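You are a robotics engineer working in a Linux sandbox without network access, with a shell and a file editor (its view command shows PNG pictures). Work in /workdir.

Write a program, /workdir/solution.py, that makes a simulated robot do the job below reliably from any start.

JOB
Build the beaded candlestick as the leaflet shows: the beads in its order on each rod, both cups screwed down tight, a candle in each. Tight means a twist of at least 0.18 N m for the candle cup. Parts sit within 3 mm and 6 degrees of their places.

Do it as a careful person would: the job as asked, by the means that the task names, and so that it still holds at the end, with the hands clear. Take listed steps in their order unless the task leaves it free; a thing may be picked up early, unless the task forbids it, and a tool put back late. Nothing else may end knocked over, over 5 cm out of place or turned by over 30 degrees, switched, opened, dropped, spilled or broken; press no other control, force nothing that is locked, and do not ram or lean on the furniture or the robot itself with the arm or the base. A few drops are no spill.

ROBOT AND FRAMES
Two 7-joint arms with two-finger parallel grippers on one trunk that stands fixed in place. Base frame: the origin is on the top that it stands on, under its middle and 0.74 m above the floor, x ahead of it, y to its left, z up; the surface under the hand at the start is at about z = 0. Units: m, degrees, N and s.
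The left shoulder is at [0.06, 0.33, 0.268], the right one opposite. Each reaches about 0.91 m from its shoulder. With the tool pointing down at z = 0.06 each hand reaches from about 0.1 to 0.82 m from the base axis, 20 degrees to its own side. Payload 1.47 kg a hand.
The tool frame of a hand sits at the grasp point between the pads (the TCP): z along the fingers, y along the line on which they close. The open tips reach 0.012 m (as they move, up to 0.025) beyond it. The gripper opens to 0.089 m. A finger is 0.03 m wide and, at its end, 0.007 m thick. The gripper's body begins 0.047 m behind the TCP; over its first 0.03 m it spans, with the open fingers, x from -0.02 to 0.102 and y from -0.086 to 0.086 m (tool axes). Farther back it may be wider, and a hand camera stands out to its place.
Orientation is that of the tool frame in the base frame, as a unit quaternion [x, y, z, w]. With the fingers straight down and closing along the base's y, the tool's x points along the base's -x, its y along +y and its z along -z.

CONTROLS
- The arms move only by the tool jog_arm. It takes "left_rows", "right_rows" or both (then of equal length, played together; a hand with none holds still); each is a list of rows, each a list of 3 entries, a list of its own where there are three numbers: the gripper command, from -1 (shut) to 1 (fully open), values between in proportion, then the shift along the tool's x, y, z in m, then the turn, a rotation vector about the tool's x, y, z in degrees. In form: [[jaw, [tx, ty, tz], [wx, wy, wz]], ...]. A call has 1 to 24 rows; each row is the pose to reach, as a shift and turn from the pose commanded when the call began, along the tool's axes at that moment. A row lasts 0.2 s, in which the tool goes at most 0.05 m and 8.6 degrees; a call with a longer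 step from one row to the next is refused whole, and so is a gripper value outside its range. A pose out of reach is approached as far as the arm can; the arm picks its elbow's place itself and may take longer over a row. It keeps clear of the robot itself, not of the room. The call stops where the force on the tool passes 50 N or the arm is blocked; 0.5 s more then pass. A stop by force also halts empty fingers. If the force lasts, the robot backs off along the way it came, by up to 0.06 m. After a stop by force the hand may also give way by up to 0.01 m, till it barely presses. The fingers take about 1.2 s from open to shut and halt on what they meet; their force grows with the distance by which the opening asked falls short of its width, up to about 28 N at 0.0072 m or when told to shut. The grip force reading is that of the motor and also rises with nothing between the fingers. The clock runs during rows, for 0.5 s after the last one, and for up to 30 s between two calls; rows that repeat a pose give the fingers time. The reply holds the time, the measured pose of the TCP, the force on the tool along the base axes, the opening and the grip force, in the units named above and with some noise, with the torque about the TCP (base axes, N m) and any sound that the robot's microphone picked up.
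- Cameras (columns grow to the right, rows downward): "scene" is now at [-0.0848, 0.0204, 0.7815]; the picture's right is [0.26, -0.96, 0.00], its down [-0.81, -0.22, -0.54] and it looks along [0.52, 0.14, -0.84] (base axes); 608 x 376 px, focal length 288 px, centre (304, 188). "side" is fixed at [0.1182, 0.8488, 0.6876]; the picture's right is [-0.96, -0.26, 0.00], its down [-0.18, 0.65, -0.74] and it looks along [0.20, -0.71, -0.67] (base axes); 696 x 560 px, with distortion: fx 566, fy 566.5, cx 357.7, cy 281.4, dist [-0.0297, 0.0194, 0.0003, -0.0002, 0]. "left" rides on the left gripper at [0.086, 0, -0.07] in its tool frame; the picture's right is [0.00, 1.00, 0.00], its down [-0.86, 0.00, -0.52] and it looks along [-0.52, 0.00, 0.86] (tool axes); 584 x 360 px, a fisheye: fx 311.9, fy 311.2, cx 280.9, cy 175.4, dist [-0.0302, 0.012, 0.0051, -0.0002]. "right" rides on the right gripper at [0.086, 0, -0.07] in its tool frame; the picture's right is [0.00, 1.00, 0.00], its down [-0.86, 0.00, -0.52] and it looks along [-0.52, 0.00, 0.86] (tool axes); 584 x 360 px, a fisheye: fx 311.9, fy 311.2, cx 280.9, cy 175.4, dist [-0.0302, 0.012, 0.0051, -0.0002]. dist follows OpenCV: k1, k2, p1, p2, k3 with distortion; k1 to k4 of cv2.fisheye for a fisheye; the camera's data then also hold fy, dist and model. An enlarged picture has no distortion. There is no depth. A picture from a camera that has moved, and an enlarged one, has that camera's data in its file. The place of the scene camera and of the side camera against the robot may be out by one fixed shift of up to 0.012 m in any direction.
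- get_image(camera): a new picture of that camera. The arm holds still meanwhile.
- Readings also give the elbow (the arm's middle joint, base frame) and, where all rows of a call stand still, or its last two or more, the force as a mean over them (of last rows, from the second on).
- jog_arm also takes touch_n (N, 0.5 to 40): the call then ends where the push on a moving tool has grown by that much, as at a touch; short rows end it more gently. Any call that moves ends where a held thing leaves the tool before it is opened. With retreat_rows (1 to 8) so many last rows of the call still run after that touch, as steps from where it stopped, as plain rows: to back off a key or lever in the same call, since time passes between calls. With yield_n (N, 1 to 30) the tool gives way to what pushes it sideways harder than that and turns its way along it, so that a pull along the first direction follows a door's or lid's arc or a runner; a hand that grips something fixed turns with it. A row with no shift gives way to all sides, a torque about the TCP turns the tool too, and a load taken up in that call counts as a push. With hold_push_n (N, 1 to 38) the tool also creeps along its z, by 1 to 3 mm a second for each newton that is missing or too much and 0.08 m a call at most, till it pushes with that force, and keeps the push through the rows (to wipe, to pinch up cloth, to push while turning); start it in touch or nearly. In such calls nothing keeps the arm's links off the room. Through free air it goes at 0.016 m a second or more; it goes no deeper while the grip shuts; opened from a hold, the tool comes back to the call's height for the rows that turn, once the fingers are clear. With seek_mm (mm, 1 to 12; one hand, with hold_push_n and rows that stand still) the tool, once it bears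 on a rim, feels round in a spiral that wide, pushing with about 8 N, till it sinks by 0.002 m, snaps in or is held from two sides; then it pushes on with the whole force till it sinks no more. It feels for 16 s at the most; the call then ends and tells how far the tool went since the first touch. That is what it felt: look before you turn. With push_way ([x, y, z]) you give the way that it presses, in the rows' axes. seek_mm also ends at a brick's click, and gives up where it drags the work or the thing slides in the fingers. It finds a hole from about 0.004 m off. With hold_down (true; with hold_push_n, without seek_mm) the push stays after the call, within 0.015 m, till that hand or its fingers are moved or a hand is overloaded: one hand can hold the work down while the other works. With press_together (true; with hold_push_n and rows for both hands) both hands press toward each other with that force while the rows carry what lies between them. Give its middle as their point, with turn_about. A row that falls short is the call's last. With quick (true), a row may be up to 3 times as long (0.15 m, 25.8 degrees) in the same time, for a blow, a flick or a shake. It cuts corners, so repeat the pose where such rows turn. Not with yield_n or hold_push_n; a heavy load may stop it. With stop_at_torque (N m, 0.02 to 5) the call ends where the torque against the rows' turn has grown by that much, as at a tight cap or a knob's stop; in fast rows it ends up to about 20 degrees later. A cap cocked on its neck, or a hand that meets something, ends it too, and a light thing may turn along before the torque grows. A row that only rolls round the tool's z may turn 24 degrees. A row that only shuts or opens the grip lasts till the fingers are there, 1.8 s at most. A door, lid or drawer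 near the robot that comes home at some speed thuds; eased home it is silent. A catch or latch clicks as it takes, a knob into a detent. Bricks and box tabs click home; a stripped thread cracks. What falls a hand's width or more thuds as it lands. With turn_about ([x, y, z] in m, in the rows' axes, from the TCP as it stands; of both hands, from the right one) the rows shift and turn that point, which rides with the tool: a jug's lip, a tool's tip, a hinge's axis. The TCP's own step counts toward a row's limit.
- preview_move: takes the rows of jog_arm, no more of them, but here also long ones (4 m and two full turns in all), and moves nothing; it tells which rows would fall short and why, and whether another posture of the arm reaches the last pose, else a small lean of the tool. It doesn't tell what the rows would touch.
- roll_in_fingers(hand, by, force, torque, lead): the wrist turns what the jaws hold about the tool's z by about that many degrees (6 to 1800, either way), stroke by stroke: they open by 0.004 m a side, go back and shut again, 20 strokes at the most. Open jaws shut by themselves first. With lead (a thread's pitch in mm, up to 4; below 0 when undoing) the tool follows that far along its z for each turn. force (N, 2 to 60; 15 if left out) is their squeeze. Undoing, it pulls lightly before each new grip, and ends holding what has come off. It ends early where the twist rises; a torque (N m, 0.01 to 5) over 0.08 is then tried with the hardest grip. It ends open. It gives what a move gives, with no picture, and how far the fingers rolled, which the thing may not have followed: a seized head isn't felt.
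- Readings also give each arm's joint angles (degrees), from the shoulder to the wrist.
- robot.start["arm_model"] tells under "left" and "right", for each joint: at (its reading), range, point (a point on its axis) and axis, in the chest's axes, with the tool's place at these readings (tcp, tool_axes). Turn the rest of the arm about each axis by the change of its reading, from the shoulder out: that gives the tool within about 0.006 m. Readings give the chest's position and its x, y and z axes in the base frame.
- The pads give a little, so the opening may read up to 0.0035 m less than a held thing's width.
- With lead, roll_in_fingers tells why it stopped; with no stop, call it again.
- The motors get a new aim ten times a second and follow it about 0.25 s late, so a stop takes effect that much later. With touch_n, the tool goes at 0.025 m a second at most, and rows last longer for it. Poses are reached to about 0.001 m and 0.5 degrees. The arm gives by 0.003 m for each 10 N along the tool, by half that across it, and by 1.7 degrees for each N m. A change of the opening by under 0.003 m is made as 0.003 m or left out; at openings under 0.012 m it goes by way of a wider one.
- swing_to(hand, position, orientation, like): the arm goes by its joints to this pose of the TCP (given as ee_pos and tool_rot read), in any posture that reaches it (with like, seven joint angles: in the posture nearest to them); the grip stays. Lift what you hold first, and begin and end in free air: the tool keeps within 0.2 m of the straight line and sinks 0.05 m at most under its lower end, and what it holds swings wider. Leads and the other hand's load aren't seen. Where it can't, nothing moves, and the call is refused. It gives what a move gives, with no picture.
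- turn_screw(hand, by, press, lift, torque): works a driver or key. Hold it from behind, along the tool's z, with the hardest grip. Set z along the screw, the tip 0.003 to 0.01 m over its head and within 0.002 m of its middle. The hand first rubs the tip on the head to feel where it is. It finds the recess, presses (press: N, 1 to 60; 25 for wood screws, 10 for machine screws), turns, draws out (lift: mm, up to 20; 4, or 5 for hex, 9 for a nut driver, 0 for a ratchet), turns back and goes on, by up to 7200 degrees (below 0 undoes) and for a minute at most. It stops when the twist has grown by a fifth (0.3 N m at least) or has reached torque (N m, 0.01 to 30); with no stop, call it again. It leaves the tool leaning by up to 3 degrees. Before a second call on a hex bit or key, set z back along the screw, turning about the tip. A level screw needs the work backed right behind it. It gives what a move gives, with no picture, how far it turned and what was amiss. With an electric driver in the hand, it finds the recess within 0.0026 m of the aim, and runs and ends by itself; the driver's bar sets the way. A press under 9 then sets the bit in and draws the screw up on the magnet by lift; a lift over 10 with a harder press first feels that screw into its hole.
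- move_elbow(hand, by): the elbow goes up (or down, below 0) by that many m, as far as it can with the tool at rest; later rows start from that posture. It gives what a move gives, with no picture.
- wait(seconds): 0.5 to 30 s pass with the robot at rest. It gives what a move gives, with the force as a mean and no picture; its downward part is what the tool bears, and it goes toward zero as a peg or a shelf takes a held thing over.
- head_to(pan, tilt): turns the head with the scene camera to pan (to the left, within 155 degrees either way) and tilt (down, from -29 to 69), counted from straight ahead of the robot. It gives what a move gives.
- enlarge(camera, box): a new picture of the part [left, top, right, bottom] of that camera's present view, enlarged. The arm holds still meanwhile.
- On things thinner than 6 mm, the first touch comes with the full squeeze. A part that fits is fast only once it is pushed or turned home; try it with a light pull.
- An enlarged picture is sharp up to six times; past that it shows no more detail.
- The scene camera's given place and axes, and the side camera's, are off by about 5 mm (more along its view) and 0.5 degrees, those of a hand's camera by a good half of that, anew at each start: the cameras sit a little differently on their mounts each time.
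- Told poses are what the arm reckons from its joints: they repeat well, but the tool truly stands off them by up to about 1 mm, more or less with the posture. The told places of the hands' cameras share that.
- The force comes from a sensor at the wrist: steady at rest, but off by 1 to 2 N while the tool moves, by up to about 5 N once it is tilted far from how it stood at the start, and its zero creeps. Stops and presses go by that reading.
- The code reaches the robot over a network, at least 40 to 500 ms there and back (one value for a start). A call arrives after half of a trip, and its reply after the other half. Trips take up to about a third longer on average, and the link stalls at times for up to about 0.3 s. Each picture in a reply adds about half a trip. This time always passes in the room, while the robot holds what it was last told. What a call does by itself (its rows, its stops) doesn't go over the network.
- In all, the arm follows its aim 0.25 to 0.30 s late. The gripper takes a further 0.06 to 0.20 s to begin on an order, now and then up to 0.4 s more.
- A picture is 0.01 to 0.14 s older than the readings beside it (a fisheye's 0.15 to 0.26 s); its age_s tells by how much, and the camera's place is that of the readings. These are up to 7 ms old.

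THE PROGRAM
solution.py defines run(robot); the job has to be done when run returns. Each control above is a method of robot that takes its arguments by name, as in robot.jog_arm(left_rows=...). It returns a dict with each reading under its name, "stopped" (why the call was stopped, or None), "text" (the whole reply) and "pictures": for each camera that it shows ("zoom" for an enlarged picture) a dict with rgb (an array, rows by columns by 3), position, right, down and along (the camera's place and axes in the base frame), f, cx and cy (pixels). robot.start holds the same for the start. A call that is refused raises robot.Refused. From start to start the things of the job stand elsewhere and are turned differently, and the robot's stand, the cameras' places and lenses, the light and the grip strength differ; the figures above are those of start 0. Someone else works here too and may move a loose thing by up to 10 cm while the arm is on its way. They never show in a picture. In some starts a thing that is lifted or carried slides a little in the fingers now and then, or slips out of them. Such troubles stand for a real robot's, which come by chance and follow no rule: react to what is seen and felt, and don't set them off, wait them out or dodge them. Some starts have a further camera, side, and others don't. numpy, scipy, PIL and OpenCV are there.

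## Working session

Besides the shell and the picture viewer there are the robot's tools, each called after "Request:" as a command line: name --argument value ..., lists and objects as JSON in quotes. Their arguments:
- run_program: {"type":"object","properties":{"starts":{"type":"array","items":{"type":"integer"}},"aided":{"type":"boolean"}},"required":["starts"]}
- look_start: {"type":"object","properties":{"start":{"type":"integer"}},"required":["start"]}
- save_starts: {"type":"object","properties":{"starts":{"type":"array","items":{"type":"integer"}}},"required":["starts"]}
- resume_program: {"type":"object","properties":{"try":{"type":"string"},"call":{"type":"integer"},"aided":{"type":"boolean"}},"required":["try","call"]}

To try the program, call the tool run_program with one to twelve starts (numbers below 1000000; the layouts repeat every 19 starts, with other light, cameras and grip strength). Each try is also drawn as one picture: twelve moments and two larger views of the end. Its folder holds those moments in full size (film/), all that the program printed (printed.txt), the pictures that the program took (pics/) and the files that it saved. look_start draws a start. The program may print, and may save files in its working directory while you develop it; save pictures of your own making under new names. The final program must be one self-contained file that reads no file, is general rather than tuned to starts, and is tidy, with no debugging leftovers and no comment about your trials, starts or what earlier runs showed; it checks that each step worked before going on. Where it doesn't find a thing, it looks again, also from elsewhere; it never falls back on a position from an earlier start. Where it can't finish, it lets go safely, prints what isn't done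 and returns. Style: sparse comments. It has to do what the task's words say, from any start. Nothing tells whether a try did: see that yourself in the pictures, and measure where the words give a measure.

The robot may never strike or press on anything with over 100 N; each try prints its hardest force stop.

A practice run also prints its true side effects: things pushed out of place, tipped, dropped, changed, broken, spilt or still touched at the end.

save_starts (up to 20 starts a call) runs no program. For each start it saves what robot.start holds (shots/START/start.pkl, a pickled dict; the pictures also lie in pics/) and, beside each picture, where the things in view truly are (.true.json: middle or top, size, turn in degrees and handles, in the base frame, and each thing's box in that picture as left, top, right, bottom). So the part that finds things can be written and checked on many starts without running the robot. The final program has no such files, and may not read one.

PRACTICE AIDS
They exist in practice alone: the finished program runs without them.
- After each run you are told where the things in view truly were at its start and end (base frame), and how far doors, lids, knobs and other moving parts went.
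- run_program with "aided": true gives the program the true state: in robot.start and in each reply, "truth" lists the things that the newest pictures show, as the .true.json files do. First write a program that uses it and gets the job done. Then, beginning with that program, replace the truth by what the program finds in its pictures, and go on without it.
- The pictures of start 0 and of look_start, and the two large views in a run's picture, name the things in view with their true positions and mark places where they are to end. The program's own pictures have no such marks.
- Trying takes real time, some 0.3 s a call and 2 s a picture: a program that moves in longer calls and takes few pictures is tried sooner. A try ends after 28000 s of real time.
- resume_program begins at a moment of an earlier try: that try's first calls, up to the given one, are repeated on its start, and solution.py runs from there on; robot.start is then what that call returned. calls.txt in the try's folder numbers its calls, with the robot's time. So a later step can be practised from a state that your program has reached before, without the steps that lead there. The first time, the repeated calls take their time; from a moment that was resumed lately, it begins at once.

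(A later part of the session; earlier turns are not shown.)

```bash
cd /workdir; wc -l src/*.py; cat dev/build.sh; cat src/70_job.py
```

```text
    12 src/00_head.py
    91 src/10_kin.py
   308 src/20_space.py
   242 src/30_view.py
   126 src/40_shapes.py
   351 src/45_find.py
   137 src/50_rig.py
   128 src/55_world.py
   257 src/60_plan.py
   742 src/70_job.py
  2394 total
#!/bin/bash
cd /workdir; cat src/*.py dev/rec.py dev/common.py ${1:-dev/e.py} > solution.py; python3 -c "import ast;ast.parse(open('solution.py').read())"


# ---------------------------------------------------------------- the job

STATIONS = {"left": (0.62, 0.52, 0.42, 0.32, 0.22, 0.12), "right": (0.02, -0.08, -0.18, -0.28, -0.36)}
TILES = ([85, 0, 290, 205], [272, 0, 477, 205])
TIGHT_TWIST, SEATING_TWIST, MOST_TWIST = 0.21, 0.26, 0.3


class Lost(Trouble):
    """Something isn't where it was last seen."""


class Job:
    def __init__(self, robot):
        self.rig, self.world = Rig(robot), None
        self.held, self.calibrated = dict.fromkeys(HANDS), set()

    # getting about

    def space(self, hand, things=None, other_arm=None):
        return Space(hand, self.world.room, self.world.slabs, self.world.things() if things is None else things,
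                     self.rig.balls(other(hand)) if other_arm is None else other_arm)

    def spaces(self, but=None, spare=0.0):
        """Each arm's free space while the other one rests, and under None that of a hand alone."""
        things = self.world.things(but)
        spaces = {hand: self.space(hand, things, whole_arm_balls(other(hand), REST[other(hand)], FULL_OPEN) + (0, 0, 0, spare))
                  for hand in HANDS}
        return {**spaces, None: self.space("left", things, np.zeros((0, 4)))}

    def boxes(self, hand):
        return self.held[hand].boxes if self.held[hand] else hand_boxes(self.rig.width(hand))

    def near(self):
        return {hand: self.rig.joints(hand) for hand in HANDS}

    def swing(self, hand, q):
        self.rig.swing(self.space(hand), self.world.headroom(), q, self.boxes(hand))

    def go(self, hand, poses):
        """Swings to the best of some (place, axes, cost)."""
        space, boxes, options = self.space(hand), self.boxes(hand), []
        for p, R, extra in poses:
            if space.hand_gap(np.array([p]), R, boxes)[0] > 0.01:
                q, cost = ranked_postures(space, p, R, boxes, self.rig.joints(hand))
                options += list(zip(cost[:1] + extra, q))
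        for _, q in sorted(options, key=lambda option: option[0])[:4]:
            with suppress(Trouble):
                return self.swing(hand, q)
        raise Trouble(f"the {hand} hand finds no way")

    def park(self, hand):
        if np.abs(self.rig.joints(hand) - REST[hand]).max() > 0.15:
            try:
                self.swing(hand, REST[hand])
            except Trouble:
                self.swing(hand, REST[hand])

    def is_clear(self, space, waypoints, R):
        """Whether hand and arm get through straight moves from here."""
        hand, boxes = space.hand, self.boxes(space.hand)
        q, (at, R0) = self.rig.joints(hand), self.rig.aim[hand]
        ends = np.array([at, waypoints[-1]])
        tight = np.maximum(space.hand_gap(ends, np.array([R0, R]), boxes), (-1, 0)) - 0.001
        for p in waypoints:
            line = np.linspace(at, p, int(np.linalg.norm(p - at) / 0.008) + 2)[1:]
            need = (tight + 0.1 * np.maximum(np.linalg.norm(line[:, None] - ends, axis=2) - 0.015, 0)).min(1)
            if (space.hand_gap(line, R, boxes) < np.minimum(need, 0.007)).any():
                return False
            at, (q, share) = p, follow_line(space, q, p, R, boxes)
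            if share < 1:
                return False
        return True

    def way_to(self, space, p, R):
        """Waypoints to a place nearby, straight or over what is between; or None."""
        at = self.rig.aim[space.hand][0]
        arches = [[np.r_[at[:2], z], np.r_[p[:2], z], p] for z in max(at[2], p[2]) + np.array([0, 0.04, 0.1])]
        return next((way for way in [[p]] + arches if self.is_clear(space, way, R)), None)

    def feel_along(self, hand, way, R, touch_n=6):
        for p in way:
            stop = self.rig.line(hand, p, R, touch_n=touch_n)
            self.check_hold(hand)
            if stop:
                raise (Trouble if stop == FELL_SHORT else Lost)(f"the {hand} hand was stopped: {stop}")

    def travel(self, approach, places, R):
        """Takes a hand to the first of the places that it has a way to, if need be by its approach's posture."""
        hand = approach.hand
        for afresh in (False, True):
            if afresh:
                self.rise(hand)
                self.swing(hand, approach.q)
            for p in places:
                way = self.way_to(self.space(hand), p, R)
                if way:
                    return self.feel_along(hand, way, R)
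        raise Trouble("no clear line for the hand")

    def rise(self, hand):
        """Lifts a hand till it is above the rods, or as far as it gets: straight up, or aslant away from the robot."""
        (p, R), boxes, space = self.rig.aim[hand], self.boxes(hand), self.space(hand)
        height = self.world.stand.top + 0.02 - p[2] - (box_corners(boxes) @ R[2]).min()
        if height < 0.005:
            return
        first, ways = p + min(0.012, height) * UP, []
        q = follow_line(space, self.rig.joints(hand), first, R, boxes)[0]
        for slant in (0, 0.4, 1, 2):
            line = first + np.outer(np.arange(0, max(p[2] + height - first[2], 0) + 0.005, 0.005), away_from_robot(p, slant))
            gap = space.hand_gap(line, R, boxes, 0.01)
            last = line[np.cumprod(gap > min(gap[0] - 0.002, 0.003)).sum() - 1]
            last = first + follow_line(space, q, last, R, boxes)[1] * (last - first)
            ways.append((last[2] - 0.01 * slant, [first, last] if slant else [last]))
        for place in max(ways, key=lambda way: way[0])[1]:
            stop = self.rig.line(hand, place, touch_n=12)
            self.check_hold(hand)
            if stop and stop != FELL_SHORT:
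                raise Lost(f"the {hand} hand caught on something")

    def check_hold(self, hand):
        hold = self.held[hand]
        if hold and ("left the tool" in str(self.rig.state.get("stopped"))
                     or self.rig.width(hand) < 0.6 * min(2 * hold.kind.radius, hold.kind.height)):
            self.held[hand] = None
            self.rig.grip(hand, 2 * (hold.kind.radius + FINGER_PLAY))
            raise Lost(f"the {hold.kind.name} slipped out of the fingers")

    # looking

    def peek(self, hand, bases, R, targets, before=()):
        """Moves to where the targets show, near one of the bases and away from earlier views, and takes a picture."""
        ring = np.vstack([(0, 0, 0), circles([(r, 0) for r in (0.02, 0.033, 0.046, 0.06, 0.075)], 12)[0]])
        places, hold, space = (np.array(bases)[:, None] + ring).reshape(-1, 3), self.held[hand], self.space(hand)
        balls = hold.balls if hold else ()
        cost = 8 * np.linalg.norm(places - bases[0], axis=1) - 4 * visible_share(places, R, self.boxes(hand), balls, targets)
        for view in before:
            middle = targets.mean(0)
            cost += 0.08 * np.maximum(20 - angle_between(unit(places + R @ MOUNT_AT - middle), unit(view.at - middle)), 0)
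        cost[space.hand_gap(places, R, self.boxes(hand)) < 0.007] = np.inf
        for i in np.argsort(cost)[:min(30, np.isfinite(cost).sum())]:
            way = self.way_to(space, places[i], R)
            if way:
                self.feel_along(hand, way, R)
                p, R = self.rig.pose(hand)
                shown = targets.mean(0) + 0.01 * CORNERS + (targets - targets.mean(0))[:, None]
                return self.rig.look(hand, np.vstack([shown.reshape(-1, 3)] + ([p + hold.hull @ R.T] if hold else [])))
        raise Trouble("no place to look from")

    def side_view(self, hand, at, yaw):
        """A picture of a place from above the rods, looking roughly toward a yaw."""
        self.park(other(hand))
        drop, poses = self.world.stand.top + 0.12 - at[2], []
        for turn, tilt in product(range(-60, 60, 20), (10, 0)):
            R = tool_down(yaw + turn, tilt)
            sight = R @ MOUNT_AXES[2]
            poses.append((at + sight * drop / sight[2] - R @ MOUNT_AT, R, 0.01 * abs(turn)))
        self.go(hand, poses)
        return self.rig.look(hand, at + 0.045 * CORNERS)

    def read_room(self):
        views = []
        for pan, tilt in ((8, 60), (-10, 52), (25, 52)):
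            self.rig.call("head_to", pan=pan, tilt=tilt)
            views.append(self.rig.enlarge("scene", [60, 40, 548, 342]))
            side = side_wall(views)
            back = side and back_wall(views, side)
            if back:
                leaflet = find_leaflet(views, np.array([back - 0.235, side + 0.687, 0]), (0.07, 0.11), 0.004)
                return Room(side + 0.015, back, *leaflet)
        raise Trouble("the walls weren't found")

    def measure_wall(self):
        """The right elbow works close to the side wall, so the right hand has a closer look at it."""
        room = self.world.room
        self.go("right", [((0.33, -0.28, 0.42) - R @ MOUNT_AT, R, abs(turn) * 0.03) for turn in range(-30, 31, 15)
                          for R in [tool_down(turn - 90, -16)]])
        wall = side_wall([self.rig.enlarge("right", [90, 0, 470, 200])])
        if wall and abs(wall - room.side_wall) < 0.05:
            room.side_wall = wall + 0.003

    def calibrate(self, hand):
        rig, views = self.rig, []
        for opening, sides in ((FULL_OPEN, (1, -1)), (0.03, (0,))):
            width = rig.grip(hand, opening)
            p, R = rig.pose(hand)
            for side in sides:
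                middle = (0, side * (width / 2 + 0.003), tip_reach(width) - 0.016)
                views.append(rig.look(hand, p + (middle + CORNERS * (0.013, 0.022, 0.013)) @ R.T))
        offset, share = mount_error(views)
        if share > 0.3:
            rig.offset[hand] = offset
            self.calibrated.add(hand)

    def tiles(self, hand, sway):
        """Pictures of one hand's half of the table from above."""
        views = []
        for i, y in enumerate(STATIONS[hand]):
            camera = np.array([0.31 + 0.05 * (-1) ** (i + sway), y + 0.02 * math.sin(2 * sway), 0.38])
            with suppress(Trouble):
                self.go(hand, [(camera - R @ MOUNT_AT, R, abs(turn) * 0.03) for yaw, turn in product((90, -90), range(-30, 31, 15))
                               for R in [tool_down(yaw + turn, -16)]])
                if hand not in self.calibrated:
                    self.calibrate(hand)
                if not self.held[hand] and self.rig.opening[hand] < FULL_OPEN:
                    self.rig.grip(hand, FULL_OPEN)
                views += [self.rig.enlarge(hand, box) for box in TILES]
        if not views:
            raise Trouble(f"the {hand} hand can't look at the table")
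        self.rig.grey[hand] = table_tone(views)
        for view in views:
            view.grey = np.r_[np.median(tones(view.rgb[::8, ::8])[..., 0]), self.rig.grey[hand][1:]]
        return [view.without(1.15 * self.held[hand].hull) for view in views] if self.held[hand] else views

    def survey(self):
        world, room, views = self.world, self.world.room, []
        for hand in HANDS:
            self.park(other(hand))
            views += self.tiles(hand, world.surveys)
        self.park("right")
        room.leaflet, room.leaflet_yaw = find_leaflet(views, room.leaflet, (0.03, 0.03), 0.003)
        for view in views:
            view.hide_room(room)
        world.read(views, [hold.kind for hold in self.held.values() if hold])
        world.surveys += 1

    # taking parts

    def choose(self, parts, rod):
        """The grasp and approach for one of the parts, fit for putting it on the rod unless that is None."""
        stand = self.world.stand
        placer = None if rod is None else Placer(stand, rod, self.spaces(spare=0.006), self.near(), 0.002)
        styles, found = [(stand.top + 0.025, 0.5, FINGER_PLAY, 0.001), (0.11, 1.2, FINGER_PLAY, 0.001),
                         (0.11, 0, 0.0025, -0.0015), (0.08, 1.2, 0.0025, -0.0015)], []
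        for style in styles:
            found += filter(None, [choose_grasp(parts, self.spaces, self.near(), Style(placer, *style))])
            if found and not found[-1][0].part.failed:
                break
        return min(found, key=lambda best: best[0].cost, default=None)

    def pick(self, grasp, down):
        rig, world, hand, part = self.rig, self.world, down.hand, grasp.part
        kind, style = part.kind, grasp.style
        self.park(other(hand))
        rig.grip(hand, grasp.widths[1] + 2 * style.play)
        self.swing(hand, down.q)
        views, targets = [], part.at + kind.hull[::5] @ frame_on(part.axis).T
        for _ in range(2):
            views.append(self.peek(hand, grasp.p + np.outer((0.055, 0.085, 0.12, 0.17), grasp.lift), grasp.R, targets, views))
        seen = locate_closely(part, views, world.slabs)
        note("seen", kind.name, seen.at, seen.axis, "d", (seen.at - part.at) * 1000, "edges %.2f colour %.2f" % (seen.edges, seen.colour))
        if seen.score < 0.3:
            world.vacant.append(part)
            raise Lost(f"the {kind.name} isn't where it was")
        # A small shift is the survey's own error, which the neighbours share.
        close = np.linalg.norm((seen.at - part.at)[:2]) < 0.004
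        shifted = settled(seen, world.slabs, np.r_[(part if close else seen).at[:2], seen.at[2]])
        shift = np.clip(seen.at - shifted.at, (-1, -1, -0.001), (1, 1, 0.0003))
        shifted.failed, shifted.seen_closely = part.failed, True
        world.parts[world.parts.index(part)] = shifted
        space = self.spaces(shifted)[None]
        alike = [option for option in grasp_options(shifted, space, style._replace(least=min(0, style.least)))
                 if np.trace(option.R.T @ grasp.R) > 2.88]
        if style.placer:
            alike = [option for option in alike if option.hold.axis @ grasp.hold.axis > 0.999
                     and abs((option.hold.at - grasp.hold.at) @ grasp.hold.axis) < 0.008 and style.placer.deepest(option.hold)]
        alike = with_clearance(alike, space)
        if not alike:
            if not part.seen_closely:
                shifted.failed = list(part.failed)
            raise Trouble(f"the {kind.name} lies otherwise than it seemed")
        grasp = min(alike, key=lambda option: option.cost + 60 * np.linalg.norm(option.hold.at - grasp.hold.at)
                    + 3 - np.trace(option.R.T @ grasp.R))
        (least, most), p, R = grasp.widths, grasp.p + shift, grasp.R
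        if abs(rig.opening[hand] - most - 2 * style.play) > 0.001:
            rig.grip(hand, most + 2 * style.play)
        self.travel(down, p + np.outer((0.05, 0.08, down.high[2] - down.low[2]), grasp.lift), R)
        rig.line(hand, p, touch_n=5)
        note("down", (rig.pose(hand)[0] - p) * 1000, rig.force(hand), "hold", grasp.hold.at, grasp.hold.axis)
< truncated lines 295-453 >
...      stand.stacks[rod].append(kind)
        stand.tried.clear()
        self.let_go(hand)
        self.confirm(hand, rod)

    def thread(self, hand, placer, R, lowest, higher):
        """Feels the held part into the mouth below it and lowers it."""
        rig, hold = self.rig, self.held[hand]
        kind, top, trim, free = hold.kind, placer.mouth[2], higher * UP, rig.force(hand)
        entered = 0.0018 if kind is CUP else 0.0045
        deep_enough = max(entered, top - placer.heights(kind)[0] - 0.006)

        def lower(z, **options):
            stop = rig.line(hand, placer.tcp(hold, R, z) + trim, R, **options)
            self.check_hold(hand)
            p, turned = rig.pose(hand)
            off = placer.mouth + higher * UP - (p + turned @ hold.bottom)
            if stop == FELL_SHORT and off[2] < deep_enough and rig.force(hand)[2] < free[2] + 2.5:
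                raise Trouble(f"the arm can't bring the {kind.name} down")
            return stop, off

        trim[:2] += lower(top + 0.009, speed=0.05, touch_n=5)[1][:2]
        free = rig.force(hand)
        for force in {CUP: (4.5, 4.5, 7), DISH: (4.5, 4.5)}.get(kind, (7, 10, 13)):
            stop, off = lower(max(top - 0.008, lowest), speed=0.01, touch_n=force)
            push, touch, sight = rig.force(hand) - free, rig.pose(hand)[0], unit(hold.at - MOUNT_AT)
            note("enter", bool(stop), off * 1000, push)
            if off[2] > entered:
                break
            if off[2] < -0.001 and (R @ sight)[2] < -0.4:
                # An early touch shows that the part is farther along the camera's sight than was thought.
                farther = sight * off[2] / (R @ sight)[2]
                hold.at, hold.taken = hold.at + farther, (hold.taken[0] + farther, hold.taken[1])
            else:
                # Leaning on the mouth's chamfer tells which way its middle lies.
                lower(top - off[2] - (0.002 if kind is DISH else 0.003), speed=0.01)
                note("lean", rig.force(hand) - free)
                trim[:2] += np.clip(0.0006 * (rig.force(hand) - free)[:2], -0.001, 0.001)
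            if kind is CUP and self.thread_takes(hand, touch, free):
                break
            rig.line(hand, touch + 0.005 * UP, R)
            lower(top + 0.004, speed=0.05)
        else:
            raise Trouble(f"the {kind.name} didn't go on")
        if kind is CUP:
            return
        for _ in range(3):
            if np.linalg.norm(push[:2]) > 1.2:
                trim[:2] += 0.0007 * unit(push[:2])
            stop, off = lower(lowest, touch_n=6)
            push = rig.force(hand) - free
            note("lower", bool(stop), off * 1000, push, "fall %.3f" % (top + higher - off[2] - placer.seat))
            if not stop or top - off[2] < lowest + 0.005:
                break
        if off[2] < deep_enough:
            raise Trouble(f"the {kind.name} stuck near the mouth")

    def thread_takes(self, hand, touch, free):
        """Turns the held cup a little under a push; a light pull then tells whether it is on the thread."""
        rig, R, turn = self.rig, self.rig.aim[hand][1], about(2, -0.07)
        turned = touch + (R - turn @ R) @ self.held[hand].at
        rig.line(hand, touch - 0.003 * UP, speed=0.01)
        for rise in (-0.003, 0.0025):
            rig.line(hand, turned + rise * UP, turn @ R, speed=0.01)
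        pull = free[2] - rig.force(hand)[2]
        note("pull", pull)
        rig.line(hand, turned)
        return pull > 2

    def confirm(self, hand, rod):
        """Sees that the newest part sits on its rod; in doubt, looks from other sides and for the base."""
        stand, (p, R), views = self.world.stand, self.rig.aim[hand], []
        for attempt in range(8):
            if attempt == 5:
                self.survey()
            part = stand.parts(rod)[-1]
            targets = part.at + part.kind.hull[::5]
            with suppress(Trouble):
                if attempt < 2:
                    views.append(self.peek(hand, p + np.outer((0, 0.03), UP), R, targets, views))
                else:
                    views = [self.side_view(hand, part.at, 120 * attempt)]
                if sits_at(part, views):
                    return
        raise Lost(f"the {stand.stacks[rod].pop().name} didn't stay on")

    def recover(self, trouble, attempt):
        note("TROUBLE", trouble)
        lost = isinstance(trouble, Lost) or attempt % 3 == 2
        for hand in HANDS:
            try:
                self.rise(hand)
                self.check_hold(hand)
            except Lost:
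                lost = True
        for hand, hold in self.held.items():
            if hold:
                hold.failures += 1
                if hold.failures > 3:
                    self.set_down(hand)
                    lost = True
        if lost:
            self.survey()

    def persist(self, step):
        """Runs a step till it works, looking again after each trouble."""
        for attempt in range(15):
            try:
                return step()
            except Trouble as trouble:
                reason = trouble
            with suppress(Trouble):
                self.recover(reason, attempt)
        raise reason

    def add(self, rod):
        """Brings the next part of the leaflet onto a rod."""
        stack = self.world.stand.stacks[rod]
        kind, count = (LEAFLET_ORDER[rod] + (CANDLE,))[len(stack)], len(stack)

        def step():
            for hand, hold in self.held.items():
                if hold and hold.kind is not kind:
                    self.set_down(hand)
                    raise Lost("a part was put down")
            if len(stack) == count:
                if not any(self.held.values()):
                    self.fetch(kind, rod)
                self.put_on(next(hand for hand in HANDS if self.held[hand]), rod)
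            if kind is CUP:
                self.tighten(rod)

        self.persist(step)

    # screwing the cups down

    def plan_screwing(self, rod):
        """The approaches of the hand that turns the cup and of the one that holds the base down."""
        stand, shut = self.world.stand, hand_boxes(0)
        cup, plate, rise = stand.parts(rod)[-1], stand.plate, stand.top + 0.025
        low, boxes = cup.at + 0.024 * UP, hand_boxes(2 * CUP.radius + 0.012)
        sweep = as_balls(low + circles([(0.085, 0.076), (0.04, 0.06), (0.04, 0.12)], 16)[0], 0.035)
        things, corners, presses = self.world.things(), box_corners(shut)[:16], []
        spots = list(product((-0.012, 0, 0.012), (0.028, -0.028))) + list(product((0.081, -0.081), (0.018, 0, -0.018)))
        for (x, y), yaw, tilt, roll in product(spots, range(0, 360, 30), (30, 42, 54), range(0, 360, 90)):
            R = tool_down(math.degrees(plate.yaw) + yaw, tilt) @ about(2, math.radians(roll))
            tips = corners @ R.T
            p = plate.world((x, y), plate.top) - tips[tips[:, 2] < tips[:, 2].min() + 0.002].mean(0)
            presses.append((p, R))
        space = self.space("left", np.vstack([things, sweep]), np.zeros((0, 4)))
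        p, R = (np.array(column) for column in zip(*presses))
        gap = np.min([space.hand_gap(p + 0.012 * UP - back * R[:, :, 2], R, shut, 0.01) for back in (0, 0.03, 0.07, 0.12)], 0)
        presses = [presses[i] for i in np.argsort(-gap)[:(gap > 0.008).sum()]]
        best, best_cost = None, np.inf
        for hand, space in list(self.spaces(spare=0.006).items())[:2]:
            overs = [approach(space, low, R, 0.07 * UP, boxes, self.rig.joints(hand)) for R in map(tool_down, range(0, 360, 30))
                     if space.hand_gap(low + np.outer((0.05, 0.07), UP), R, boxes).min() > 0.007]
            overs = [over._replace(cost=over.cost + 0.3 * abs(over.q[6]) + stand.reluctance(hand, over.R)) for over in overs if over]
            if not overs:
                continue
            over, helper = min(overs, key=lambda over: over.cost), other(hand)
            arm = whole_arm_balls(hand, over.q, 0.04) + (0, 0, 0, 0.015)
            space, found = self.space(helper, things, np.vstack([arm, arm - (0, 0, 0.07, 0), sweep])), 0
            for p, R in presses:
                high = p + 0.012 * UP - 0.16 * R[:, 2]
                if found < 12 and space.hand_gap(np.linspace(p + 0.012 * UP, high, 6), R, shut, 0.01).min() > 0.008:
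                    press = approach(space, p, R, high - p, shut, self.rig.joints(helper))
                    found += bool(press)
                    cost = over.cost + press.cost + stand.reluctance(helper, R) if press else np.inf
                    if cost < best_cost:
                        best, best_cost = (over, press), cost
        if not best:
            raise Trouble("the hands can't both get at the candlestick")
        return best

    def twist(self, hand):
        """Turns the cup on with the hardest grip, in small steps, and returns the greatest twist that it stood."""
        rig = self.rig
        opening, idle, twists = rig.opening[hand], rig.twist(hand), [0.0]
        if abs(rig.grip(hand, 0) - 2 * CUP.radius) > 0.003:
            rig.grip(hand, opening)
            raise Lost("the cup isn't between the fingers")
        while len(twists) < 10 and twists[-1] < MOST_TWIST:
            rig.call("jog_arm", **{hand + "_rows": [[-1, [0, 0, 0], [0, 0, 0.7]]] * 2})
            twists.append(rig.twist(hand) - idle)
        note("twist", np.round(twists, 2))
        rig.grip(hand, opening)
        rig.aim[hand] = rig.pose(hand)
        return max(twists)

    def roll(self, hand, rod, by, torque, squeeze):
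        """Rolls the cup in the fingers; returns the twist that ended this early, or 0."""
        rig = self.rig
        reply = rig.call("roll_in_fingers", hand=hand, by=by, lead=1, torque=torque, force=squeeze)
        rig.aim[hand], rig.opening[hand] = rig.pose(hand), rig.width(hand)
        self.world.stand.turned[rod] += abs(reply.get("fingers rolled", 0))
        note("rolled", by, reply.get("fingers rolled"), self.world.stand.turned[rod], reply["stopped"], rig.pose(hand)[0], rig.force(other(hand)))
        why = reply["stopped"] or ""
        told = re.search(r"([\d.]+) N m", why)
        if why and not told and "torque asked" not in why:
            raise Trouble(f"the roll was stopped: {why}")
        return float(told[1]) if told else torque * bool(why)

    def screw(self, hand, rod):
        """Rolls the cup down its thread till it is tight."""
        stand, rolled = self.world.stand, 0.0
        for _ in range(10):
            to_go = THREAD_DEGREES - stand.turned[rod]
            if rolled and to_go > 400:
                raise Trouble("the cup was stopped short of its seat")
            felt = self.twist(hand) if rolled or to_go < 0 else 0.0
            if max(rolled, felt) >= TIGHT_TWIST and felt > 0.05:
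                stand.tight[rod] = True
                stand.tried.clear()
                return
            # A long roll that begins against resistance may not stop, so the seat has to come well within one.
            if rolled or felt > 0.05:
                rolled = self.roll(hand, rod, 20, TIGHT_TWIST, 60)
            else:
                rolled = self.roll(hand, rod, min(to_go - 400, 900) if to_go > 600 else max(to_go, 0) + 300, SEATING_TWIST, 15)
        raise Trouble("the cup didn't get tight")

    def find_cup(self, views, rod):
        """The fit of the cup on a rod, however far down its thread it is."""
        at = self.world.stand.parts(rod)[-1].at
        return max((locate_upright(CUP, views, at + lift * UP, 0.009) for lift in (0, -0.0025, 0.0025)), key=lambda fit: fit.share)

    def tighten(self, rod):
        rig, stand = self.rig, self.world.stand
        over, press = self.plan_screwing(rod)
        hand, helper = over.hand, press.hand
        stand.tried += [over, press]
        note("screw", hand, np.degrees(over.q), "press", press.low, press.R[:, 2], np.degrees(press.q))
        self.park(helper)
        rig.grip(hand, 2 * CUP.radius + 0.012)
        self.swing(hand, over.q)
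        cup, views = stand.parts(rod)[-1], []
        for _ in range(2):
            views.append(self.peek(hand, over.low + np.outer((0.05, 0.08), UP), over.R, cup.at + CUP.hull[::5], views))
        fit = self.find_cup(views, rod)
        note("cup", (fit.at - cup.at) * 1000, "%.2f" % fit.share)
        if fit.share < 0.3:
            raise Lost("the cup isn't where it was")
        stand.tips[rod][:2] = fit.at[:2]
        self.travel(over, [over.low + fit.at - cup.at + 0.05 * UP], over.R)
        rig.grip(helper, 0)
        self.swing(helper, press.q)
        try:
            self.feel_along(helper, [press.low + 0.012 * UP], press.R)
            if not rig.line(helper, press.low - 0.006 * UP, speed=0.01, touch_n=3):
                raise Lost("the base isn't under the finger")
            rig.call("jog_arm", **{helper + "_rows": [[-1, [0, 0, 0], [0, 0, 0]]] * 8},
                     hold_push_n=15, hold_down=True, push_way=(-press.R[2]).tolist())
            rig.aim[helper] = rig.pose(helper)
            note("pressing", rig.pose(helper)[0] - press.low, rig.force(helper))
            last = locate_upright(CUP, [rig.look(hand, fit.at + 1.3 * CUP.hull)], fit.at, 0.004)
            note("cup again", (last.at - fit.at) * 1000, "%.2f" % last.share)
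            self.feel_along(hand, [over.low + (last.at if last.share > 0.3 else fit.at) - cup.at], over.R)
            self.screw(hand, rod)
        finally:
            rig.line(hand, rig.aim[hand][0] + 0.04 * UP, touch_n=12)
            rig.line(helper, rig.aim[helper][0] + 0.012 * UP)
            rig.line(helper, press.high, press.R, touch_n=12)
            self.rise(helper)

    def build(self):
        self.world = World(self.read_room())
        with suppress(Trouble):
            self.park("right")
            self.measure_wall()
        self.persist(self.survey)
        for step in range(len(LEAFLET_ORDER[TALL])):
            for rod in (TALL, SHORT):
                if step < len(LEAFLET_ORDER[rod]):
                    self.add(rod)
        for rod in (SHORT, TALL):
            self.add(rod)

    def finish(self):
        for hand in HANDS:
            with suppress(Trouble):
                self.rise(hand)
                if self.held[hand]:
                    self.set_down(hand)
                self.park(hand)

    def report(self):
        for rod, name in enumerate(ROD_NAMES):
            stand = self.world.stand if self.world else Stand()
            missing = [kind.name for kind in (LEAFLET_ORDER[rod] + (CANDLE,))[len(stand.stacks[rod]):]]
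            if CUP in stand.stacks[rod] and not stand.tight[rod]:
                missing.insert(0, "tightening the cup")
            print(f"{name} rod: " + ("not done: " + ", ".join(missing) if missing else "done"))


def run(robot):
    job = Job(robot)
    try:
        job.build()
    except Trouble as trouble:
        print("Stopped:", trouble)
    if job.world:
        job.finish()
    job.report()
```

```bash
cd /workdir; sed -n 290,456p src/70_job.py
```

```text
        world.parts.remove(shifted)
        self.rise(hand)

    def set_down(self, hand):
        """Puts the held part on a free spot of the table, as near upright as the hand gets it."""
        rig, world, hold = self.rig, self.world, self.held[hand]
        space, spots = self.space(hand), TABLE[48:180:8, ::8].reshape(-1, 3)
        spots = spots[np.linalg.norm(spots - SHOULDER[hand] * (1, 1, 0), axis=1) < 0.55]
        room = np.minimum.reduce([ball_gaps(as_balls(spots, 0)[:, None], np.vstack([space.things[::3], TRUNK_BALLS])),
                                  world.room.gap(spots)] + [slab.outside(spots) for slab in world.slabs])
        spots = spots[np.argsort(-np.minimum(room, 0.08) + 0.1 * np.abs(spots - (0.33, 0.1, 0)).sum(1))[:6]]
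        turns = [tool_down(0, tilt) for tilt in sorted(range(-70, 71, 5), key=abs)]
        ups = [(R @ hold.axis)[2] for R in turns]
        tilts = np.degrees(np.arccos(np.clip(np.abs(ups) if hold.kind.is_bead else ups, -1, 1)))
        unsteady = tilts if hold.kind is DISH else np.minimum(tilts, np.abs(tilts - 90) + 6)
        for k, spot, yaw in product(np.argsort(unsteady.round(), kind="stable"), spots, np.radians(np.arange(0, 360, 30))):
            R = about(2, yaw) @ turns[k]
            low = spot - R @ hold.at + hold.kind.depth_below(R @ hold.axis) * UP
            low[2] = max(low[2], -(box_corners(hold.releasing) @ R[2]).min())
            if space.hand_gap(low + np.outer((0.001, 0.05, 0.1, 0.2), UP), R, hold.releasing, 0.01).min() > 0.008:
                down = approach(space, low, R, (world.stand.top + 0.025) * UP, hold.boxes, rig.joints(hand))
                if down:
                    self.swing(hand, down.q)
                    rig.line(hand, low + 0.006 * UP, touch_n=4)
                    rig.line(hand, low, speed=0.01, touch_n=3)
                    self.let_go(hand)
                    return
        raise Trouble("no room to put the part down")

    def let_go(self, hand):
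        self.rig.grip(hand, max(self.rig.width(hand), 2 * self.held[hand].kind.radius) + 2 * FINGER_PLAY)
        self.held[hand] = None
        self.rise(hand)

    def in_the_way(self, wanted):
        """The fewest near neighbours without which one of the wanted parts could be taken, the last of them first."""
        everything = self.world.parts
        apart = {part: min(np.linalg.norm(part.at - other.at) for other in wanted) for part in everything if part not in wanted}
        near = [part for part in sorted(apart, key=apart.get) if apart[part] < 0.13][:5]
        try:
            for count in range(1, len(near) + 1):
                self.world.parts = [part for part in everything if part not in near[:count]]
                if self.choose(wanted, None):
                    return near[:count][::-1]
        finally:
            self.world.parts = everything
        return []

    def shift_board(self, part):
        """Slides a board a little way off a part at its edge, by a bare peg."""
        rig, world, shut, spaces = self.rig, self.world, hand_boxes(0), self.spaces()
        k = np.argmin([board.outside(part.at) for board in world.boards])
        board = world.boards[k]
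        if abs(board.outside(part.at)) > 0.03 or world.board_shifts[k] == 2:
            return
        local = board.local(part.at)
        edge = np.argmax(np.abs(local) - board.half)
        way = -np.sign(local[edge]) * about(2, board.yaw)[:, edge]
        pegs = sorted(world.on_board(k, PEGS), key=lambda peg: np.linalg.norm(np.cross(peg - part.at, way)) - 0.2 * peg @ way)
        for peg, yaw, hand in product(pegs, range(0, 360, 90), HANDS):
            R = tool_down(math.degrees(board.yaw) + yaw)
            p = peg + (tip_reach(0) + 0.0025) * UP - (0.007 + (box_corners(shut)[:16] @ (way @ R)).max()) * way
            end = p + 0.028 * way
            places = np.vstack([np.linspace(p, p + 0.2 * UP, 12), end + 0.03 * UP])
            down = (spaces[hand].hand_gap(places, R, shut, 0.01).min() > 0.003
                    and approach(spaces[hand], p, R, (world.stand.top + 0.025) * UP, shut, rig.joints(hand)))
            if down:
                self.park(other(hand))
                rig.grip(hand, 0)
                self.swing(hand, down.q)
                self.feel_along(hand, [p], R)
                world.board_shifts[k] += 1
                part.failed.clear()
                stop = rig.line(hand, end, speed=0.02, touch_n=12)
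                note("shift", peg, stop, rig.force(hand))
                rig.line(hand, rig.aim[hand][0] - 0.003 * way)
                raise Lost("a board was moved to get at a part")

    def fetch(self, kind, rod):
        """Takes a part of a kind; or moves one, or what is in its way, to where it can be taken."""
        parts = [part for part in self.world.parts if part.kind is kind]
        if not parts:
            raise Lost(f"no {kind.name} is to be seen")
        best = self.choose(parts, rod)
        if not best or best[0].cost > 3:
            rough = self.choose(parts, None)
            best = rough if rough and (not best or rough[0].cost < best[0].cost - 1.5) else best
        best = best or next(filter(None, (self.choose([part], None) for part in self.in_the_way(parts))), None)
        for part in parts:
            if not best or part is best[0].part and len(part.failed) > 2:
                self.shift_board(part)
        if not best:
            raise Lost(f"no {kind.name} can be gripped")
        grasp, down = best
        note("grasp", kind.name, down.hand, "at", grasp.part.at, grasp.part.axis, "cost %.2f" % grasp.cost, "z", grasp.R[:, 2], bool(grasp.style.placer))
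        try:
            self.pick(grasp, down)
        except Trouble:
            grasp.part.failed.append((grasp.R, grasp.lift))
            raise
        if not grasp.style.placer:
            self.set_down(down.hand)
            raise Lost(f"a {grasp.part.kind.name} was moved to get at it")

    # putting parts on

    def aim_at(self, hand, rod, onto):
        """Looks at the rod's mouth and at the held part; returns how far above its nominal height the mouth is likely to be."""
        stand, hold = self.world.stand, self.held[hand]
        shape, at = stand.landmark(rod)
        targets = at + shape.hull[::3] + 0.003 * unit(shape.hull[::3] * (1, 1, 0))
        tried, views, misses = [], [], 0
        while len(tried) < 5:
            low, before = (stand.top + 0.005 - stand.mouth(rod)[2]) * bool(views), hold.bottom
            tried.append(self.peek(hand, onto.high - np.outer((low, low / 2, -0.02), UP), onto.R, targets, tried))
            hold.at, hold.axis, share = locate_held(hold, tried[-1:])
            view = tried[-1].without(hold.at + 1.05 * (hold.hull - hold.at))
            seen = locate_upright(shape, views + [view], at, 0.009)
            note("aim", "hold", hold.at * 1000, hold.axis, "%.2f" % share, "mouth", seen.at, (seen.at - at) * 1000, "%.2f" % seen.share)
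            if seen.share > 0.3:
                views, fit, misses = views + [view], seen, 0
                if len(views) > 1 and share > 0.25 and np.linalg.norm(hold.bottom - before) < 0.0012:
                    break
            elif (misses := misses + 1) > 1:
                raise Lost("the rod isn't where it was")
        if share < 0.25:
            raise Trouble(f"the {hold.kind.name} doesn't show well in the fingers")
        stand.tips[rod][:2] = fit.at[:2]
        return 0.3 * (fit.at[2] - at[2])

    def put_on(self, hand, rod):
        rig, stand, hold = self.rig, self.world.stand, self.held[hand]
        kind = hold.kind
        self.park(other(hand))
        onto = Placer(stand, rod, self.spaces(), self.near()).plan(hand, hold)
        if not onto:
            hold.failures += 9
            raise Trouble(f"the {kind.name} can't go on as it is held")
        stand.tried.append(onto)
        self.swing(hand, onto.q)
        higher = self.aim_at(hand, rod, onto)
        if angle_between(onto.R @ hold.axis, UP) > 15:
            raise Trouble(f"the {kind.name} has turned in the fingers")
        R, placer = turn_between(onto.R @ hold.axis, UP) @ onto.R, Placer(stand, rod, self.spaces(), self.near())
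        self.travel(onto, placer.tcp(hold, R, placer.mouth[2] + np.array([0.02, 0.03, 0.045])), R)
        lowest = placer.lowest(hand, hold, rig.joints(hand), R, (rig.aim[hand][0] + R @ hold.bottom)[2])
        if lowest is None:
            raise Trouble(f"the {kind.name} can't be lowered as it is held")
        self.thread(hand, placer, R, lowest, higher)
        stand.stacks[rod].append(kind)
        stand.tried.clear()
        self.let_go(hand)
        self.confirm(hand, rod)

    def thread(self, hand, placer, R, lowest, higher):
        """Feels the held part into the mouth below it and lowers it."""
        rig, hold = self.rig, self.held[hand]
        kind, top, trim, free = hold.kind, placer.mouth[2], higher * UP, rig.force(hand)
        entered = 0.0018 if kind is CUP else 0.0045
        deep_enough = max(entered, top - placer.heights(kind)[0] - 0.006)

        def lower(z, **options):
            stop = rig.line(hand, placer.tcp(hold, R, z) + trim, R, **options)
            self.check_hold(hand)
            p, turned = rig.pose(hand)
            off = placer.mouth + higher * UP - (p + turned @ hold.bottom)
            if stop == FELL_SHORT and off[2] < deep_enough and rig.force(hand)[2] < free[2] + 2.5:
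```

```bash
cd /workdir; cat dev/ed.py dev/rec.py dev/common.py dev/e.py dev/lg.sh
```

```text
def sub(f,a,b):
    f='/workdir/'+f; s=open(f).read(); assert s.count(a)==1,(f,a,s.count(a)); open(f,'w').write(s.replace(a,b))
def between(f,a,b,new):
    """replace from the start of a up to the start of b (None = end)"""
    f='/workdir/'+f; s=open(f).read(); assert s.count(a)==1,(f,a,s.count(a)); i=s.index(a); j=len(s) if b is None else s.index(b,i+1); open(f,'w').write(s[:i]+new+s[j:])

# ---- dev recorder
import pickle, time, sys, traceback
class Rec:
    def __init__(s,robot):
        s.robot=robot; s.start=robot.start; s.Refused=robot.Refused; s.f=open('calls.pkl','wb'); s.n=0; s.last_t=0; s.txt=open('log.txt','w'); s.t0=time.time()
        s.dump('start',{},robot.start)
    def dump(s,name,k,r):
        r=dict(r); r['pictures']={c:{a:(cv2.imencode('.webp',b[...,::-1],[cv2.IMWRITE_WEBP_QUALITY,97])[1].tobytes() if a=='rgb' else b) for a,b in p.items()} for c,p in r.get('pictures',{}).items()}
        pickle.dump((name,k,r),s.f); s.f.flush()
    def __getattr__(s,name):
        def f(**k):
            s.n+=1
            try: r=getattr(s.robot,name)(**k)
            except s.Refused as e:
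                s.dump(name,k,{'refused':str(e)}); note('REFUSED',name,e); raise
            s.dump(name,k,r); s.last_t=r.get('t',s.last_t)
            if r.get('stopped') and 'as was asked' not in r['stopped']: note('stopped',name,r['stopped'][:95])
            if r.get('truth'): s.truth=r['truth']
            for l in r['text'].split('\n'):
                if any(w in l for w in('sound','leant','hear','left the','thud','crack','click')): note('TEXT',l[:200])
            return r
        return f
REC=None
def note(*a):
    if REC: print('[%d %.0fs]'%(REC.n,time.time()-REC.t0),*a,file=REC.txt,flush=True)
    else: print(*a)
np.set_printoptions(precision=4,suppress=True,linewidth=200)
_run=run
_enl=Rig.enlarge
def _enlarge(self,camera,box):
    v=_enl(self,camera,box); v.index=REC.n; v.offset=self.offset[camera]; v.hidden=None; return v
Rig.enlarge=_enlarge
_wo=View.without
def _without(self,local):
    v=_wo(self,local); v.hidden=local; return v
View.without=_without
CAP=open('cap.pkl','wb')
def _enc(a):
    if isinstance(a,View): return ('View',a.index,a.offset,a.grey,a.hidden)
    if isinstance(a,Kind): return ('Kind',a.name)
    if isinstance(a,Shape): return ('Rod',ROD_ENDS.index(a))
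    if isinstance(a,(Part,Hold,Slab,Room)): return (type(a).__name__,{k:_enc(b) for k,b in a.__dict__.items() if k not in('balls','failed')})
    if isinstance(a,list): return [_enc(b) for b in a]
    return a
def _cap(name):
    f=globals()[name]
    def g(*a,**k):
        pickle.dump((name,REC.n,_enc(list(a)),k),CAP); CAP.flush(); return f(*a,**k)
    globals()[name]=g
for _n in('locate_closely','locate_held','locate_upright'): _cap(_n)
_read=World.read
def _wread(self,views,held):
    pickle.dump(('read',REC.n,_enc([self.room,views,held,[list(s) for s in self.stand.stacks],list(self.stand.tight)]),{}),CAP)
    _read(self,views,held)
    pickle.dump(('world',REC.n,_enc([self.room,self.boards,list(self.stand.tips),self.parts]),{}),CAP); CAP.flush()
    note('survey tips',self.stand.tips,len(self.parts),'weak',[(p.kind.name,p.at.round(3).tolist(),round(float(p.score),2)) for p in self.parts if p.score<0.4])
World.read=_wread
def run(robot):
    global REC
    REC=Rec(robot)
    try: _run(REC)
    except Exception:
        note(traceback.format_exc()); print(traceback.format_exc()[-600:])
    note('END t',REC.last_t); print('calls',REC.n,'t',REC.last_t,'real %.0f'%(time.time()-REC.t0))

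#!/usr/bin/env python3
import sys,re
run=sys.argv[1]; a=int(sys.argv[2]) if len(sys.argv)>2 else 0; b=int(sys.argv[3]) if len(sys.argv)>3 else 99999; pat=sys.argv[4] if len(sys.argv)>4 else ''
def short(m):
    x=float(m.group(0)); return ('%.1f'%x if abs(x)>=1.5 else '%.3f'%x).rstrip('0').rstrip('.').replace('0.','.',1) if abs(x)<1 else '%.1f'%x
for l in open(f'/workdir/runs/{run}/log.txt'):
    m=re.match(r'\[(\d+) ',l)
    if m and not a<=int(m.group(1))<=b or not re.search(pat,l): continue
    l=re.sub(r'-?\d+\.\d{3,}',short,l.rstrip()).replace(' bead',''); l=re.sub(' +',' ',l).replace('[ ','[').replace(' ]',']')
    print(re.sub(r'^\[(\d+) \d+s\]',r'\1',l)[:220])
```

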